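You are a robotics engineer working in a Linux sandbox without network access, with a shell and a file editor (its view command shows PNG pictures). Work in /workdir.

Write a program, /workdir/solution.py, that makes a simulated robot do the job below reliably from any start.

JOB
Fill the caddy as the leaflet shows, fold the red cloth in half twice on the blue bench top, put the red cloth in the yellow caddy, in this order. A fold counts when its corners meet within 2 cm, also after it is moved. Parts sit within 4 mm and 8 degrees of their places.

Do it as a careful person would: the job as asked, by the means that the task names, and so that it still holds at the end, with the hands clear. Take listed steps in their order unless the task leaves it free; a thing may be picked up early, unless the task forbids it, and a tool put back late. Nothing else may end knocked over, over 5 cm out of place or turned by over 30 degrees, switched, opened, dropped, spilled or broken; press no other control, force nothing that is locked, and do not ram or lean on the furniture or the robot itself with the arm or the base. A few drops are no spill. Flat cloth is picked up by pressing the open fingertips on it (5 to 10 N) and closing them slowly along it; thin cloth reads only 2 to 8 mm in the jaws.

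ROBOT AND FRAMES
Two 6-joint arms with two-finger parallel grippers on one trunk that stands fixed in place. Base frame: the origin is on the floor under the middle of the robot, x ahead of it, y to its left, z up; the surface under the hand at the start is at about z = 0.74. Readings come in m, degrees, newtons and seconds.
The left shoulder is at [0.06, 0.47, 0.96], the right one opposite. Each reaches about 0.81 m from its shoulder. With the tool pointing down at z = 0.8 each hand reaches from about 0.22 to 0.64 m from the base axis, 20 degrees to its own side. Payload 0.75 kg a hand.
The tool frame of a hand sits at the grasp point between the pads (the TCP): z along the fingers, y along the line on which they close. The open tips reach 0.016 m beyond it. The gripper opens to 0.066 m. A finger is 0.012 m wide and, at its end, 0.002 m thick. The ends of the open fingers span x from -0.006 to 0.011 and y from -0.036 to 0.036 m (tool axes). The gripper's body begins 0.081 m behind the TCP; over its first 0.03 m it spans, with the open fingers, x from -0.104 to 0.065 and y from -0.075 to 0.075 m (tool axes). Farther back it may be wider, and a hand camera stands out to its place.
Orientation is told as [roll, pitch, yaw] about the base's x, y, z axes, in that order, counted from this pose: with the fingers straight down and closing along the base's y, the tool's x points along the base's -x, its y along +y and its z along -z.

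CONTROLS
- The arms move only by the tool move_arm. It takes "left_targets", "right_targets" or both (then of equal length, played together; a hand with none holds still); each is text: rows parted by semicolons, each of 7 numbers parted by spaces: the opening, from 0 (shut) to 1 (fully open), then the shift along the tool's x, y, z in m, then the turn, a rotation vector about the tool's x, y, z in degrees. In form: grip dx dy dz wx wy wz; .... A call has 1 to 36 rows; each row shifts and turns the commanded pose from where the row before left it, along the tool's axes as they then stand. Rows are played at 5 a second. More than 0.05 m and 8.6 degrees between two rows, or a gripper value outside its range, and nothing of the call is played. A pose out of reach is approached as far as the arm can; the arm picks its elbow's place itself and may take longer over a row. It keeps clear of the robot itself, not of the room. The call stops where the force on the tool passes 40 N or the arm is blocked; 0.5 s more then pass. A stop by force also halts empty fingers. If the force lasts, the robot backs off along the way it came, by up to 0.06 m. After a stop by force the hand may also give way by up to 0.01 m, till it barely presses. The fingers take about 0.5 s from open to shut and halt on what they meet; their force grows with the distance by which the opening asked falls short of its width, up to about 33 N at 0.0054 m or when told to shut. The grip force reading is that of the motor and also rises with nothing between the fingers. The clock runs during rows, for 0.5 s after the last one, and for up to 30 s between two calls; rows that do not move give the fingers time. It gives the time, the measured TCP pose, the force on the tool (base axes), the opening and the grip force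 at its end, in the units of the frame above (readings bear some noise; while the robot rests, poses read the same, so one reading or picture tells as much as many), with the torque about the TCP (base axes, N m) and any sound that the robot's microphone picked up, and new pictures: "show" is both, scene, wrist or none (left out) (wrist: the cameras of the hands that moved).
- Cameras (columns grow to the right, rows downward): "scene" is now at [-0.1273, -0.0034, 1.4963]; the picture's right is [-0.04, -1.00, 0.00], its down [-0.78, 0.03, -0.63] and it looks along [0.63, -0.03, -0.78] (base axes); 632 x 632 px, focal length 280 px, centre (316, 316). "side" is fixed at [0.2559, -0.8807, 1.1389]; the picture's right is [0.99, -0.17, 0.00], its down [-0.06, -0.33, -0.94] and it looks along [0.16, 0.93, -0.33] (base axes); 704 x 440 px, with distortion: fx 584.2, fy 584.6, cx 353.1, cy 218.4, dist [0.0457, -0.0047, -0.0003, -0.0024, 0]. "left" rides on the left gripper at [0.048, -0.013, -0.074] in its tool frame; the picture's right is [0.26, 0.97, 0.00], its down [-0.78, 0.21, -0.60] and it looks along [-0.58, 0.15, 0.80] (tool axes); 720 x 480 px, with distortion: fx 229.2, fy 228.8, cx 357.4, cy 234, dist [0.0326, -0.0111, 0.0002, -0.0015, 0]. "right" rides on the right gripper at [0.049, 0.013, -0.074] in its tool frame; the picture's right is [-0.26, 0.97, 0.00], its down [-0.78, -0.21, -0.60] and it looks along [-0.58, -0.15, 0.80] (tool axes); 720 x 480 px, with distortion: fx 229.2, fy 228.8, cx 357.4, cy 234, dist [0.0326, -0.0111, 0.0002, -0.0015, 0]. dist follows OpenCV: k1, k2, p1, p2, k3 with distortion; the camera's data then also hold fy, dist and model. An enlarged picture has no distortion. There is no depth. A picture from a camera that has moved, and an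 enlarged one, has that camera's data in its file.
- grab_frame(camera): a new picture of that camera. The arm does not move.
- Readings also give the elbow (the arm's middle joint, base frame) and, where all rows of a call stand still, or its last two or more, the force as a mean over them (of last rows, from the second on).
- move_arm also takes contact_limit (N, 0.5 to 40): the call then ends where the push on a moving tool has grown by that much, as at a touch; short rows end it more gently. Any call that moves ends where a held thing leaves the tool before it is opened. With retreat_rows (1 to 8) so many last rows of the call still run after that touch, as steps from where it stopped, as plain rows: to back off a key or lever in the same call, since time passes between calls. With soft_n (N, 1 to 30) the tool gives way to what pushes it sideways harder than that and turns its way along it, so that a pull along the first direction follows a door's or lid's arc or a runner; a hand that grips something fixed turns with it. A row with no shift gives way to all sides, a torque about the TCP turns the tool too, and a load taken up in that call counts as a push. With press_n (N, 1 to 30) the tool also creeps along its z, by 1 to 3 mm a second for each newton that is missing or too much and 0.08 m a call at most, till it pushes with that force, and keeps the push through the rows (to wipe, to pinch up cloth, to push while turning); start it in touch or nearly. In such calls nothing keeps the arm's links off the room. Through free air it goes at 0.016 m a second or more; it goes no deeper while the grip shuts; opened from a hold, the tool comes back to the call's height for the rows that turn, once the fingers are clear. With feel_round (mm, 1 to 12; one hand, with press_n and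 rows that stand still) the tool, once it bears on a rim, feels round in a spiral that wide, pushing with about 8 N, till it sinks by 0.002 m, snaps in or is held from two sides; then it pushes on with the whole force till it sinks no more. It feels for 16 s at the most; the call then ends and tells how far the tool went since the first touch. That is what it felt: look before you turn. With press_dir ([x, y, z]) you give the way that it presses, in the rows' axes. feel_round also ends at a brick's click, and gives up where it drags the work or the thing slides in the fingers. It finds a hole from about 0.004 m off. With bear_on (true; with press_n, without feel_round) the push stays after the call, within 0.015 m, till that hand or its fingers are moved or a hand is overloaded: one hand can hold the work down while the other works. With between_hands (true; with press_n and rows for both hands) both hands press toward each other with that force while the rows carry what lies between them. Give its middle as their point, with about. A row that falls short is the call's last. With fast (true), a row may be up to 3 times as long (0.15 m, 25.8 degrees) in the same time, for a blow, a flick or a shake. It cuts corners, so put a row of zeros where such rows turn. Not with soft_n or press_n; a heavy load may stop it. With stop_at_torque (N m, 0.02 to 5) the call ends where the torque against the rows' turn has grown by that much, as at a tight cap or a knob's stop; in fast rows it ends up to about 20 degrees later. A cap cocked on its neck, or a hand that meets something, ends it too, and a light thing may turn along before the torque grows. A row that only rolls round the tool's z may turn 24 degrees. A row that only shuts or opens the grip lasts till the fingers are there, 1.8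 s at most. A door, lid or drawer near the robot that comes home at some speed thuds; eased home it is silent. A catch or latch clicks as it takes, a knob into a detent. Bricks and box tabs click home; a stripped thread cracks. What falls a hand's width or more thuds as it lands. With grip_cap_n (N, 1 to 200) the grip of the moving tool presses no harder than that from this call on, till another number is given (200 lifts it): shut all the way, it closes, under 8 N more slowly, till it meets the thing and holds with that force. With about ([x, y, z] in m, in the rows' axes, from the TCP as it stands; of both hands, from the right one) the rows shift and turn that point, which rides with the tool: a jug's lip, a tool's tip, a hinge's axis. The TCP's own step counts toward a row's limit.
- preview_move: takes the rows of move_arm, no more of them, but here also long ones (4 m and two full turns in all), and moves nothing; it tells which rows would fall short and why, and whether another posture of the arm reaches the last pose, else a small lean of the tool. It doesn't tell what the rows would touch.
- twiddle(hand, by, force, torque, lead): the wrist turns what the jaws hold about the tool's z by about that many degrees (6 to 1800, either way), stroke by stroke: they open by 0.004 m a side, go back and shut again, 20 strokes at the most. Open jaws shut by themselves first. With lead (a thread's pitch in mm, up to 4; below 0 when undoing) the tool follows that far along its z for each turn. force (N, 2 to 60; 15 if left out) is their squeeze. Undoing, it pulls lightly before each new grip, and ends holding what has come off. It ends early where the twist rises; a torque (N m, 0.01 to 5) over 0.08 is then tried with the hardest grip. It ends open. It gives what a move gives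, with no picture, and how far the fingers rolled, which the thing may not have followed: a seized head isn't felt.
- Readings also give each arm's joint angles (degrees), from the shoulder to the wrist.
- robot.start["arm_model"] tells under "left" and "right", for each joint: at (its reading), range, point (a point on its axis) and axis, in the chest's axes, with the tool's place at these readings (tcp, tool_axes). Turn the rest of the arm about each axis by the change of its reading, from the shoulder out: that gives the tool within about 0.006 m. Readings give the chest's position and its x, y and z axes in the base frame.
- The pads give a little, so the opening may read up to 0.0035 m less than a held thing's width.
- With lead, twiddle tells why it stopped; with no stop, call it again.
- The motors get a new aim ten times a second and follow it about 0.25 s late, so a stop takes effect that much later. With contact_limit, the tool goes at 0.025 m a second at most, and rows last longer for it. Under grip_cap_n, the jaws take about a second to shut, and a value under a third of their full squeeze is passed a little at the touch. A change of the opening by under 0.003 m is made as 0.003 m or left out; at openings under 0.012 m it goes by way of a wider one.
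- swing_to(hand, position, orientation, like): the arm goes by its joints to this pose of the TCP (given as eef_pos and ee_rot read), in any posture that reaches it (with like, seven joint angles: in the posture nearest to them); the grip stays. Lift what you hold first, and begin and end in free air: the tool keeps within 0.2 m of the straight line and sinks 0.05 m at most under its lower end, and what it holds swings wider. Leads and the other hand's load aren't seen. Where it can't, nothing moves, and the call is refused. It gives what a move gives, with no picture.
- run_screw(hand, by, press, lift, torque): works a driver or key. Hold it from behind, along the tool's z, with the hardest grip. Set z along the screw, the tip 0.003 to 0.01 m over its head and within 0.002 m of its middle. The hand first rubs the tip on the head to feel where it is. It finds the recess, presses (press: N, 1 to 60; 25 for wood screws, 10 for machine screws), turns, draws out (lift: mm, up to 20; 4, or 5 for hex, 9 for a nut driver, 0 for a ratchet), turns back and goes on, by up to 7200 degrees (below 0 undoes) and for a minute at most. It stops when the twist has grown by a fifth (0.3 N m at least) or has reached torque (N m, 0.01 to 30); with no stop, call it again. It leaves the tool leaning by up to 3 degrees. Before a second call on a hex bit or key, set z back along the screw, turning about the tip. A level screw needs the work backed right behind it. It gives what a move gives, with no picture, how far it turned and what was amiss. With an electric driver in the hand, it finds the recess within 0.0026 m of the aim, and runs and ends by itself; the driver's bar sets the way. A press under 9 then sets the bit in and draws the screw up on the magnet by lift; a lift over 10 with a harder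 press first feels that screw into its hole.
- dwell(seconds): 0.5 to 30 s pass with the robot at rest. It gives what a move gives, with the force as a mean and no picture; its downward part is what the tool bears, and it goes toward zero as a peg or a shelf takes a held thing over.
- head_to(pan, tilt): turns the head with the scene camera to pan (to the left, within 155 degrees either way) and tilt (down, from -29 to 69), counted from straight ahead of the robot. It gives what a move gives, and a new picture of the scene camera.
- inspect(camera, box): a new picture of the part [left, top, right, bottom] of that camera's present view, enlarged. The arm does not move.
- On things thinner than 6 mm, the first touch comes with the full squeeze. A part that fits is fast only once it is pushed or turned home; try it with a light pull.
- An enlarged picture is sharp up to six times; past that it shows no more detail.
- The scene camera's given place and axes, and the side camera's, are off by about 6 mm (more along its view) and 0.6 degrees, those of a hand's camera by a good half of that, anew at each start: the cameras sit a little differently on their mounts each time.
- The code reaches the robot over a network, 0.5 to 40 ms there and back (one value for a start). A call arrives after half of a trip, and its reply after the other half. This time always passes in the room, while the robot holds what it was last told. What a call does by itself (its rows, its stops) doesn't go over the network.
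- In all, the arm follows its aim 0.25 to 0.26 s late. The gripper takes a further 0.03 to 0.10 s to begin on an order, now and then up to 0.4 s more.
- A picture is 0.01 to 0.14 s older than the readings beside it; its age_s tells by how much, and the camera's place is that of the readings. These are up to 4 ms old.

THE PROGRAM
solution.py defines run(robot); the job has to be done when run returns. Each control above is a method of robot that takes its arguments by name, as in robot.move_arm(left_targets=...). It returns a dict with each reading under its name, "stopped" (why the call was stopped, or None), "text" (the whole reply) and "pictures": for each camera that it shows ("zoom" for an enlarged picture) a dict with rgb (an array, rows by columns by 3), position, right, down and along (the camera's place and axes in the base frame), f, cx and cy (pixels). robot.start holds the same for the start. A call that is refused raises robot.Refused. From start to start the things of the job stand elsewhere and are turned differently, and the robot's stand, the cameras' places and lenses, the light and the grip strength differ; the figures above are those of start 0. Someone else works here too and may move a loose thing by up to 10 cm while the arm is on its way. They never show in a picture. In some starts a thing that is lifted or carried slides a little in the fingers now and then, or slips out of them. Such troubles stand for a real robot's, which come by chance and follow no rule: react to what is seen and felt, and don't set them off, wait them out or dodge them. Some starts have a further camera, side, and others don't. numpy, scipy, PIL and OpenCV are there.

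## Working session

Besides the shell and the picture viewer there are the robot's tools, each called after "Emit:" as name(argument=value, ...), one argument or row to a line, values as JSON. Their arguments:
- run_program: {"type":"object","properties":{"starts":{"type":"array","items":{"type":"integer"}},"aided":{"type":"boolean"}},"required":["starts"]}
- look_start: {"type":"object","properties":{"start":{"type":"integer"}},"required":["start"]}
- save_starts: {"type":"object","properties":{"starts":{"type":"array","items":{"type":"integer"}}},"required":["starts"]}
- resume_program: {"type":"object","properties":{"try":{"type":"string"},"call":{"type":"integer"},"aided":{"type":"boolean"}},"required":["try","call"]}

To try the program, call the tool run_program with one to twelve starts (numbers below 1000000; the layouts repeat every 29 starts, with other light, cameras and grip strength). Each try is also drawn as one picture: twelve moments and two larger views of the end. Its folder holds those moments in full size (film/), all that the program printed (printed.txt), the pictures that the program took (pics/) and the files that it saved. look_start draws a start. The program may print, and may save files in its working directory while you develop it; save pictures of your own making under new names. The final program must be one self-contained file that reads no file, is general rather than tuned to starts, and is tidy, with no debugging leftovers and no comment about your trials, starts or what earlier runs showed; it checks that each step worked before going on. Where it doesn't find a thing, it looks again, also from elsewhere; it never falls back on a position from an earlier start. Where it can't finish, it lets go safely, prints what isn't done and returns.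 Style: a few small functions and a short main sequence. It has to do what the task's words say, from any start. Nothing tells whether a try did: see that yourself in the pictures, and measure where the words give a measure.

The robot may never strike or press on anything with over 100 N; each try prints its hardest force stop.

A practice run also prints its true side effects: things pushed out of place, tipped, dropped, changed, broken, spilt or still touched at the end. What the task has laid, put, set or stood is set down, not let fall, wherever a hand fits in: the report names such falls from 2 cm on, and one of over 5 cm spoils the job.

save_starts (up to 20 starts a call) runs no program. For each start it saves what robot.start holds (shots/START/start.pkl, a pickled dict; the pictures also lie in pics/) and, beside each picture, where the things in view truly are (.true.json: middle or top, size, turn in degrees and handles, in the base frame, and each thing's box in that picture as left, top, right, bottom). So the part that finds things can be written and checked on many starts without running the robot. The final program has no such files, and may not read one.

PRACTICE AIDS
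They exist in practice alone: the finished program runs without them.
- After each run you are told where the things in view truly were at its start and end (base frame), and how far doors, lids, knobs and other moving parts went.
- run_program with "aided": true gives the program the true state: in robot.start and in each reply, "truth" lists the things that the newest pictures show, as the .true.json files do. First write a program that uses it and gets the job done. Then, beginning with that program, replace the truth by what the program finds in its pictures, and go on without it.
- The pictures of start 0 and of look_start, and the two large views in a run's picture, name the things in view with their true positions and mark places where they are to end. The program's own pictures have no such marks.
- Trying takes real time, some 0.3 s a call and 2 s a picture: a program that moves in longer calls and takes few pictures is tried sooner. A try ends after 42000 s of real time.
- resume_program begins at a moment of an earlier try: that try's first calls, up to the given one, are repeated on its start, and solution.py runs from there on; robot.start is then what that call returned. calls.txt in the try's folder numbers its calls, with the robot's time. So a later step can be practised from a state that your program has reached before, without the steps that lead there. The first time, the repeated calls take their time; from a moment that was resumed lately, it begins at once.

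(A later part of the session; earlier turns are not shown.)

View /workdir/v/a.png

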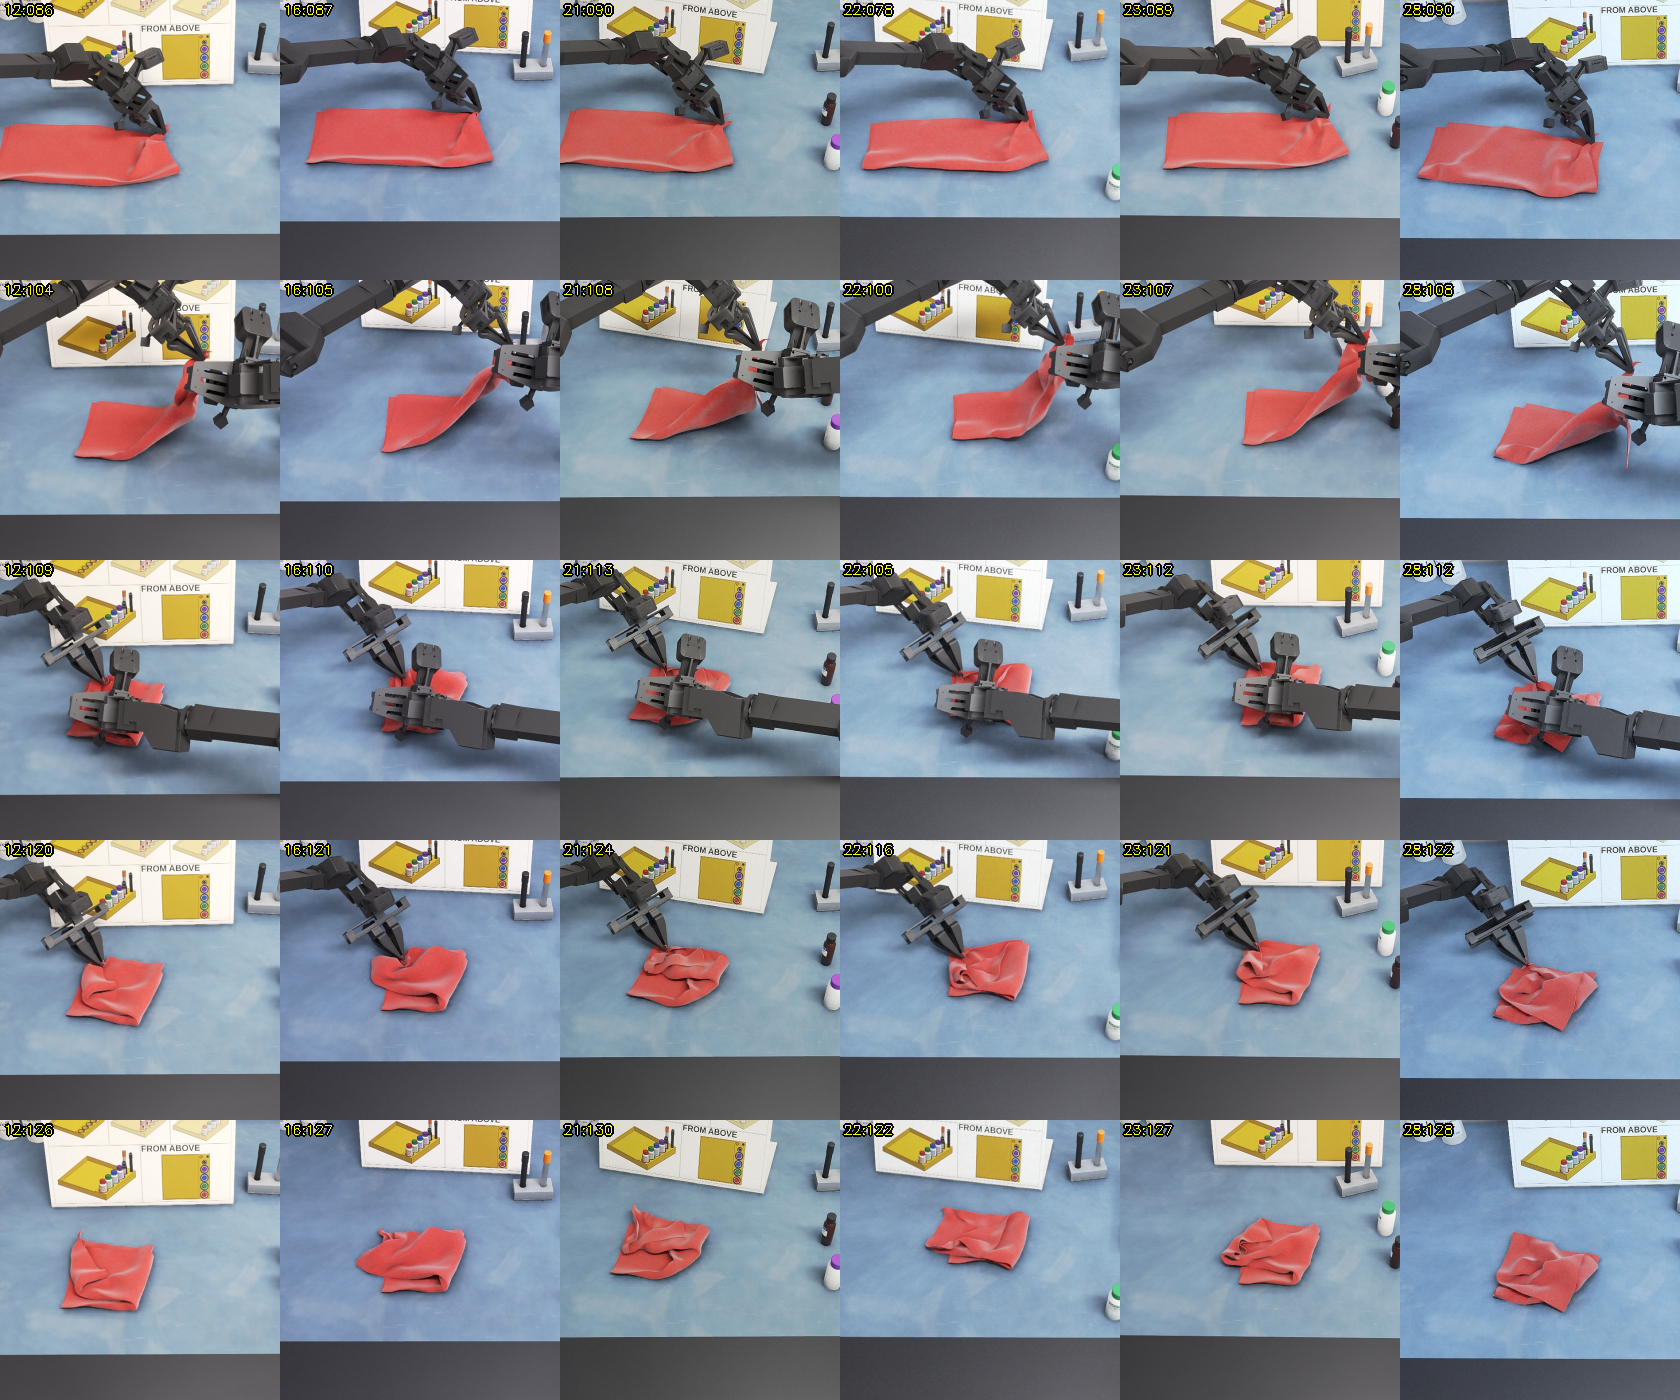

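```bash
cd /workdir; cat src/c_arm.py; cat src/a_base.py
```

```text
# ---------------------------------------------------------------- the arms

JOINTS = [0, 1, 3, 4, 5, 6]
STRETCH = 0.588                     # the wrist's greatest working distance from the shoulder
STIFFNESS = np.array([43, 150, 130, 10, 37, 10])   # of the joints, N m per radian
TIP = frame(origin=(0.0025, 0, 0.016))              # between the fingertips
WRIST = 0.2                         # from the wrist to the TCP


class Arm:
    """One arm. It learns how the true hand differs from the readings and makes up for friction."""

    def __init__(self, cell, side):
        self.cell, self.side = cell, side
        model, chest = cell.reply["arm_model"][side], np.array(cell.reply["chest position"])
        self.pivots = np.array(model["point"])[JOINTS] + chest
        self.axes = unit(np.array(model["axis"])[JOINTS])
        self.zero = rad(model["at"])[JOINTS]
        self.limits = rad(model["range"])[JOINTS]
        self.rest = frame(Rotation.from_matrix(np.transpose(model["tool_axes"])).as_matrix(), model["tcp"] + chest)
        self.shoulder = self.pivots[1]
        self.aim = self.read()
        self.mount = inv(self.aim) @ View(cell.reply["pictures"][side]).told
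        # Errors: six joint offsets, the camera's mount, and the arm's place in the scene camera's frame.
        self.errors = np.zeros(16)
        self.doubt = np.diag(np.square([0.01, 0.012, 0.02, 0.04, 0.03, 0.04, 0.003, 0.003, 0.004,
                                        0.006, 0.006, 0.006, 0.008, 0.008, 0.002, 0.01]))
        self.leaning = np.zeros(6)  # the way each joint moved last
        self.stopped = False
        self.grip = 1.0
        self.held = None            # the pose of a held part in the tool's frame

    def reading(self, name):
        return self.cell.reply[f"{self.side}_{name}"]

    def read(self):
        axes = Rotation.from_euler("xyz", self.reading("ee_rot"), degrees=True).as_matrix()
        return frame(axes @ DOWN, self.reading("eef_pos"))

    def chain(self, angles):
        """The tool's pose at these joint angles, and its Jacobian."""
        pose, pivots, axes = np.eye(4), [], []
        for pivot, axis, spin in zip(self.pivots, self.axes, turn(self.axes * (angles - self.zero)[:, None])):
            pivots.append(apply(pose, pivot))
            axes.append(pose[:3, :3] @ axis)
            pose = pose @ frame(spin, pivot - spin @ pivot)
        pose = pose @ self.rest
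        return pose, np.c_[np.cross(axes, pose[:3, 3] - pivots), axes].T

    def solve(self, goal, angles):
        """Joint angles near the given ones that reach the goal, or come within a centimetre of it."""
        for damping in np.repeat([1e-6, 1e-3], 30):
            pose, jacobian = self.chain(angles)
            miss = gap(pose, goal)
            if norm(miss) < 2e-5:
                return angles
            step = np.linalg.solve(jacobian.T @ jacobian + damping * np.eye(6), jacobian.T @ miss)
            angles = angles + step * min(1, 0.3 / norm(step))
        if norm(miss) > 0.01:
            raise Trouble(f"the {self.side} hand can't reach {goal[:3, 3].round(2)}")
        return angles

    def angles(self):
        return self.solve(self.read(), rad(self.reading("joint angles"))[JOINTS])

    def stand(self, errors):
        return frame(turn(UP * errors[15]), errors[12:15] + self.shoulder) @ frame(origin=-self.shoulder)

    def hand(self, angles=None, errors=None):
        """The true pose of the tool."""
        errors = self.errors if errors is None else errors
        return self.stand(errors) @ self.chain((self.angles() if angles is None else angles) + errors[:6])[0]

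    def eye(self, angles=None, errors=None):
        """The true pose of the hand's camera."""
        return self.hand(angles, errors) @ self.mount @ nudge((self.errors if errors is None else errors)[6:12])

    def motors(self, goal, near):
        """The joint readings at which the tool truly is at the goal."""
        return self.solve(inv(self.stand(self.errors)) @ goal, near + self.errors[:6]) - self.errors[:6]

    def learn(self, mismatch, noise):
        """Update the errors so that a measurement's mismatch shrinks (a Kalman step)."""
        miss, slope = slopes(mismatch, self.errors)
        gain = self.doubt @ slope.T @ inv(slope @ self.doubt @ slope.T + noise)
        self.errors = self.errors - gain @ miss
        self.doubt = self.doubt - gain @ slope @ self.doubt + np.diag([1e-6] * 6 + [0] * 10)

    def learn_eye(self, eye, information):
        angles = self.angles()
        self.learn(lambda errors: twist(inv(eye) @ self.eye(angles, errors)),
                   inv(information + np.eye(6)) + np.diag(np.repeat([0.0008, 0.0025], 3) ** 2))

    def lag(self, angles, leaning):
        """How far the joints rest from their aims, by weight and by friction."""
        lever = norm(self.chain(angles)[0][:2, 3] - self.shoulder[:2]) - 0.05 * abs(np.sin(angles[[1, 2, 4]].sum()))
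        sag = np.array([0, 2.8 * lever, 0.35, 0, 0, 0])
        return rad(sag - leaning * np.array([0.13, 0.15 + 1.8 * lever, 0.55, 0.2, 0.3, 0.25]))

    def bearing(self, point):
        return heading(point - self.shoulder)

    def stretch(self, pose):
        return norm(pose[:3, 3] - WRIST * pose[:3, 2] - self.shoulder)

    def reaches(self, pose):
        return self.stretch(pose) <= STRETCH

    def least_tilt(self, point):
        """The least lean from straight down with which the tool reaches a point (inf: it can't)."""
        return next((tilt for tilt in rad(np.arange(0, 71, 2))
                     if self.reaches(tool_pose(point, self.bearing(point), tilt))), np.inf)

    def raised(self, pose, height):
        """A pose lifted by some height, and drawn toward the shoulder as far as the arm needs."""
        pose = shifted(pose, UP * height)
        while not self.reaches(pose):
            pose = shifted(pose, -0.005 * along(self.bearing(pose[:3, 3])))
        return pose

    def aims(self, path):
        """The poses to command so that the tool truly follows a path."""
        angles = self.angles()
        bias = 0 if self.stopped else angles - self.solve(self.aim, angles) - self.lag(angles, self.leaning)
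        aims = []
        for pose in path:
            ahead = self.motors(pose, angles)
            self.leaning = np.where(np.abs(ahead - angles) > rad(0.04), np.sign(ahead - angles), self.leaning)
            angles = ahead
            aims.append(self.chain(angles - self.lag(angles, self.leaning) - bias)[0])
        return aims

    def move(self, *goals, **options):
        return self.cell.move({self: goals}, **options)

    def settle(self, goal, within=0.002, tries=4):
        for _ in range(tries):
            if norm(gap(self.hand(), goal) * np.repeat([1, 0.1], 3)) < within:
                break
            self.move(goal)

    def jaws(self, *openings, **options):
        """Work the fingers, one row for each opening, while the tool stays."""
        return self.cell.play({self: [(self.aim, opening) for opening in openings]}, **options)

    def loaded(self, aim, force):
        """The aim with which the soft joints push by a further force."""
        angles = self.solve(aim, self.angles())
        return self.chain(angles + force @ self.chain(angles)[1][:3] / STIFFNESS)[0]

    def press(self, pose, newtons):
        """Bear down on a surface with the fingertips of a pose, learning its height. Gives the aim without the push."""
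        for attempt in range(5):
            self.settle(shifted(pose, UP * 0.012), 0.003)
            self.move(pose, step=0.004)
            light = self.aim
            self.cell.play({self: [(self.loaded(light, -UP * newtons * share), self.grip) for share in (0.4, 0.7, 1, 1)]})
            angles, before = self.angles(), self.hand()
            self.learn(lambda errors: ((self.hand(angles, errors) - pose) @ TIP)[2:3, 3], [[0.001 ** 2]])
            if abs(before[2, 3] - pose[2, 3]) < 0.0025:
                return light
            self.cell.play({self: [(light, self.grip)]})
        raise Trouble(f"the {self.side} hand doesn't find the bench")

    def creep(self, point, shift):
        """Shift a point of the tool by a few millimetres, without reversing the shoulder or elbow.
        Gives the shift that is due."""
        angles = self.angles()
        pose, jacobian = self.chain(angles + self.errors[:6])
        lever = jacobian[:3] + np.cross(jacobian[3:].T, pose[:3, :3] @ point).T
        step = np.linalg.solve(jacobian, [0, 0, shift[2], 0, 0, 0])
        onward = np.where(np.isin(range(6), (1, 2)) & (step * self.leaning < 0), 0, step)
        if abs(lever[2] @ onward) > 0.4 * abs(shift[2]):
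            step = onward
        step[[0, 4]] += np.linalg.solve(lever[:2, [0, 4]], (shift - lever @ step)[:2])
        before, self.leaning = self.leaning, np.where(np.abs(step) > rad(0.03), np.sign(step), self.leaning)
        slack = 0.8 * (self.lag(angles, before) - self.lag(angles, self.leaning))
        self.cell.play({self: [(self.chain(self.solve(self.aim, angles) + step + slack)[0], self.grip)]})
        return lever @ step

    def posture(self, goal):
        """The joint readings for a pose, with the elbow up and all joints within their ranges."""
        side = 1 if self.side == "left" else -1
        bearing = self.bearing(goal[:3, 3])
        spin = (bearing - heading(goal[:3, 1]) + 1.5 * np.pi) % (2 * np.pi) - np.pi
        angles = self.motors(goal, np.array([-side * bearing, 0.4, 1.3, 0, 1.2, -side * spin]))
        if np.any(np.abs(angles - self.limits.mean(1)) > np.diff(self.limits)[:, 0] / 2 - rad(4)):
            raise Trouble(f"the {self.side} arm has no posture for {goal[:3, 3].round(2)}")
        return angles

    def swing(self, goal):
        """Go through free air to a pose, by the joints; this also tells the arm's aim anew."""
        angles = self.posture(goal)
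        self.leaning = np.sign(angles - self.angles())
        aim = self.chain(angles - self.lag(angles, self.leaning))[0]
        euler = Rotation.from_matrix(aim[:3, :3] @ DOWN).as_euler("xyz", degrees=True)
        try:
            self.cell.call("swing_to", hand=self.side, position=aim[:3, 3].tolist(), orientation=euler.tolist(),
                           like=np.insert(np.degrees(angles), 2, 0).tolist())
            self.aim, self.stopped = aim, False
        except self.cell.robot.Refused:
            self.carry(goal)

    def carry(self, goal):
        """Go gently to a pose by the joints, never below the lower end."""
        start, end = self.angles(), self.posture(goal)
        count = int(np.abs(end - start).max() / rad(5)) + 2
        path = [self.hand(angles) for angles in np.linspace(start, end, count)]
        low = min(path[0][2, 3], goal[2, 3])
        self.move(*(shifted(pose, UP * max(0, low - pose[2, 3])) for pose in path[1:]))

    def park(self):
        side = 1 if self.side == "left" else -1
        aside = tool_pose((0.27, 0.62 * side, 1.08), rad(35 * side))
        if norm(gap(self.hand(), aside)[:3]) > 0.05:
            self.swing(aside)

    def look(self, points=None):
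        """A picture of the hand's camera, enlarged on the points if any are given."""
        view = self.cell.picture(self.side, self.eye(), points)
        view.pose = self.eye()
        return view

    def sight(self, points=None):
        """Measure the camera's pose on the caddy and learn from it."""
        view, caddy = self.look(points), self.cell.caddy
        if self.doubt[3:6, 3:6].trace() > 1e-3:
            spins = turn(rad(list(itertools.product(range(-8, 9), range(-8, 9), range(-6, 7, 2)))))
            seen = best_overlap(view, np.array([view.pose @ frame(s) @ inv(view.pose) @ caddy for s in spins]))
            view.pose = caddy @ inv(seen) @ view.pose
        view.pose, information, met = fit_caddy(view, caddy)
        print('calib',self.side,met.sum()) #DEV
        if met.sum() < 80:
            return None
        self.learn_eye(view.pose, information)
        return view


class Cell:
    """The robot and what it knows of the bench."""

    def __init__(self, robot):
        self.robot, self.reply = robot, robot.start
        self.lenses = {name: View(picture) for name, picture in robot.start["pictures"].items()}
        self.left, self.right = self.arms = [Arm(self, side) for side in ("left", "right")]
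        self.scene_error = np.eye(4)
        self.caddy = None

    def call(self, control, **arguments):
        reply = getattr(self.robot, control)(**arguments)
        if "left_eef_pos" in reply:
            self.reply = reply
        return reply

    def picture(self, camera, pose, points):
        if points is None:
            return View(self.call("grab_frame", camera=camera)["pictures"][camera])
        self.lenses[camera].pose = pose
        return View(self.call("inspect", camera=camera, box=self.lenses[camera].box(points))["pictures"]["zoom"])

    def scene(self, points=None):
        """A picture of the scene camera, enlarged on the points if any are given."""
        view = self.picture("scene", self.scene_error @ self.lenses["scene"].told, points)
        view.pose = self.scene_error @ view.told
        return view

    def play(self, rows, **options):
        """Command each arm's list of (pose, opening)."""
        aims, texts = {arm: arm.aim for arm in rows}, {arm: [] for arm in rows}
        for row in zip(*rows.values()):
            steps = [gap(aims[arm], pose) for arm, (pose, _) in zip(rows, row)]
            parts = 1 + int(max(max(norm(step[:3]) / 0.049, norm(step[3:]) / rad(8.4)) for step in steps))
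            for arm, (pose, opening) in zip(rows, row):
                poses = [blend(aims[arm], pose, i / parts) for i in range(parts + 1)]
                for a, b in itertools.pairwise(poses):
                    step = twist(inv(a) @ b) * np.repeat([1, 180 / np.pi], 3)
                    texts[arm].append((" ".join(f"{v:.5f}" for v in [opening, *step]), b, opening))
                aims[arm] = pose
        for first in range(0, len(texts[arm]), 36):
            batch = {arm: text[first:first + 36] for arm, text in texts.items()}
            reply = self.call("move_arm", **options,
                              **{f"{arm.side}_targets": ";".join(r[0] for r in text) for arm, text in batch.items()})
            for arm, text in batch.items():
                _, aim, arm.grip = text[-1]
                arm.stopped = bool(reply["stopped"])
                arm.aim = arm.read() if arm.stopped else aim
            if reply["stopped"]:
                raise Trouble(reply["stopped"])

    def move(self, goals, step=0.035, **options):
        """Take arms together along straight lines through their lists of true poses."""
        paths, starts = {arm: [] for arm in goals}, [arm.hand() for arm in goals]
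        for ends in zip(*goals.values()):
            steps = [gap(a, b) for a, b in zip(starts, ends)]
            parts = 1 + int(max(max(norm(s[:3]) / step, norm(s[3:]) / rad(7)) for s in steps))
            for arm, a, b in zip(goals, starts, ends):
                paths[arm] += [blend(a, b, (i + 1) / parts) for i in range(parts)]
            starts = ends
        return self.play({arm: [(aim, arm.grip) for aim in arm.aims(path)] for arm, path in paths.items()}, **options)


def caddy_corners(caddy, margin=0.0):
    return apply(caddy, list(itertools.product((-0.13 - margin, 0.13 + margin), (-0.124 - margin, 0.124 + margin), (0, RIM))))


def survey(cell):
    """Find the caddy, and level the scene camera on it."""
    for arm in cell.arms:
        arm.park()
    cell.lenses["scene"] = wide = View(cell.call("head_to", pan=0, tilt=50)["pictures"]["scene"])
    seen, met = find_caddy(cell.scene(caddy_corners(find_caddy(wide)[0], 0.04)))
    cell.caddy = levelled(seen)
    cell.scene_error = cell.caddy @ inv(seen) @ cell.scene_error


def calibrate(arm):
    """Look at the caddy from several postures to learn the arm's errors."""
    middle = arm.cell.caddy[:3, 3]
    bearing = arm.bearing(middle)
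    distance = norm((middle - arm.shoulder)[:2])
    for height, back, swerve, spin in ((0.28, 0.1, 0, 0), (0.2, 0.06, 0.12, -50), (0.2, 0.06, -0.12, 50), (0.24, 0.2, 0, 0)):
        point = arm.shoulder + along(bearing + swerve) * min(distance - back, 0.6 - back)
        point[2] = BENCH + height
        tilt = np.clip(np.arctan2(norm((middle - point)[:2]), height) - rad(30), 0, rad(30))
        pose = tool_pose(point, heading(middle - point), tilt) @ frame(turn(UP * rad(spin)))
        arm.swing(pose)
        arm.sight(caddy_corners(arm.cell.caddy, 0.04) if arm.doubt[3:6, 3:6].trace() < 1e-3 else None)


"""Fill the sampling caddy, fold the cloth twice and lay it in the caddy.

Poses are 4 x 4 matrices in the base frame; lengths are in metres.
"""
import collections
import contextlib
import itertools

import cv2
import numpy as np
from scipy.spatial.transform import Rotation

inv, norm, rad = np.linalg.inv, np.linalg.norm, np.radians
UP = np.array([0.0, 0.0, 1.0])
DOWN = np.diag([-1.0, 1.0, -1.0])   # the tool's axes with the fingers straight down
BENCH = 0.74
RIM = 0.034                         # height of the caddy's block of holes
WALL = 0.0255                       # height of the caddy's walls
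FLOOR = 0.005                       # height of the caddy's floor
HOLES = {                           # x, y and radius in the caddy's frame, as the leaflet shows
    "red": (0.1, -0.099, 0.0185), "green": (0.1, -0.052, 0.0185),
    "blue": (0.1, -0.005, 0.0185), "purple": (0.1, 0.042, 0.0185),
    "spirit": (0.1, 0.079, 0.0134), "thermometer": (0.0825, 0.109, 0.0077),
    "marker": (0.1175, 0.109, 0.0077)}


class Trouble(Exception):
    """A step did not work."""


# ---------------------------------------------------------------- geometry

def turn(vector):
    return Rotation.from_rotvec(vector).as_matrix()


def frame(axes=np.eye(3), origin=(0, 0, 0)):
    pose = np.eye(4)
    pose[:3, :3], pose[:3, 3] = axes, origin
    return pose


def nudge(step):
    """The pose of a shift and a rotation vector."""
    return frame(turn(step[3:6]), step[:3])


def twist(pose):
    return np.r_[pose[:3, 3], Rotation.from_matrix(pose[:3, :3]).as_rotvec()]


def apply(pose, points):
    return np.asarray(points) @ pose[:3, :3].T + pose[:3, 3]


def apply_each(poses, edges):
    return np.einsum("kij,snj->skni", poses[:, :3, :3], edges) + poses[:, None, :3, 3]


def shifted(pose, by):
    return frame(pose[:3, :3], pose[:3, 3] + by)


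def gap(start, goal):
    """Shift and rotation vector from one pose to another, in base axes."""
    return np.r_[(goal - start)[:3, 3], twist(goal @ inv(start))[3:]]


def blend(start, goal, share):
    step = gap(start, goal) * share
    return frame(turn(step[3:]) @ start[:3, :3], start[:3, 3] + step[:3])


def unit(vector):
    return vector / (norm(vector, axis=-1, keepdims=True) + 1e-12)


def heading(vector):
    return np.arctan2(vector[1], vector[0])


def along(angle):
    return np.array([np.cos(angle), np.sin(angle), 0.0])


def tool_pose(point, yaw, tilt=0.0):
    """The fingers lean from straight down toward `yaw` and close level, across it."""
    return frame(turn(UP * yaw) @ turn([0, -tilt, 0]) @ DOWN, point)


def slopes(function, at):
    """The value of a function and its Jacobian."""
    value = function(at)
    return value, np.stack([(function(at + 1e-5 * e) - value) / 1e-5 for e in np.eye(len(at))], 1)
```

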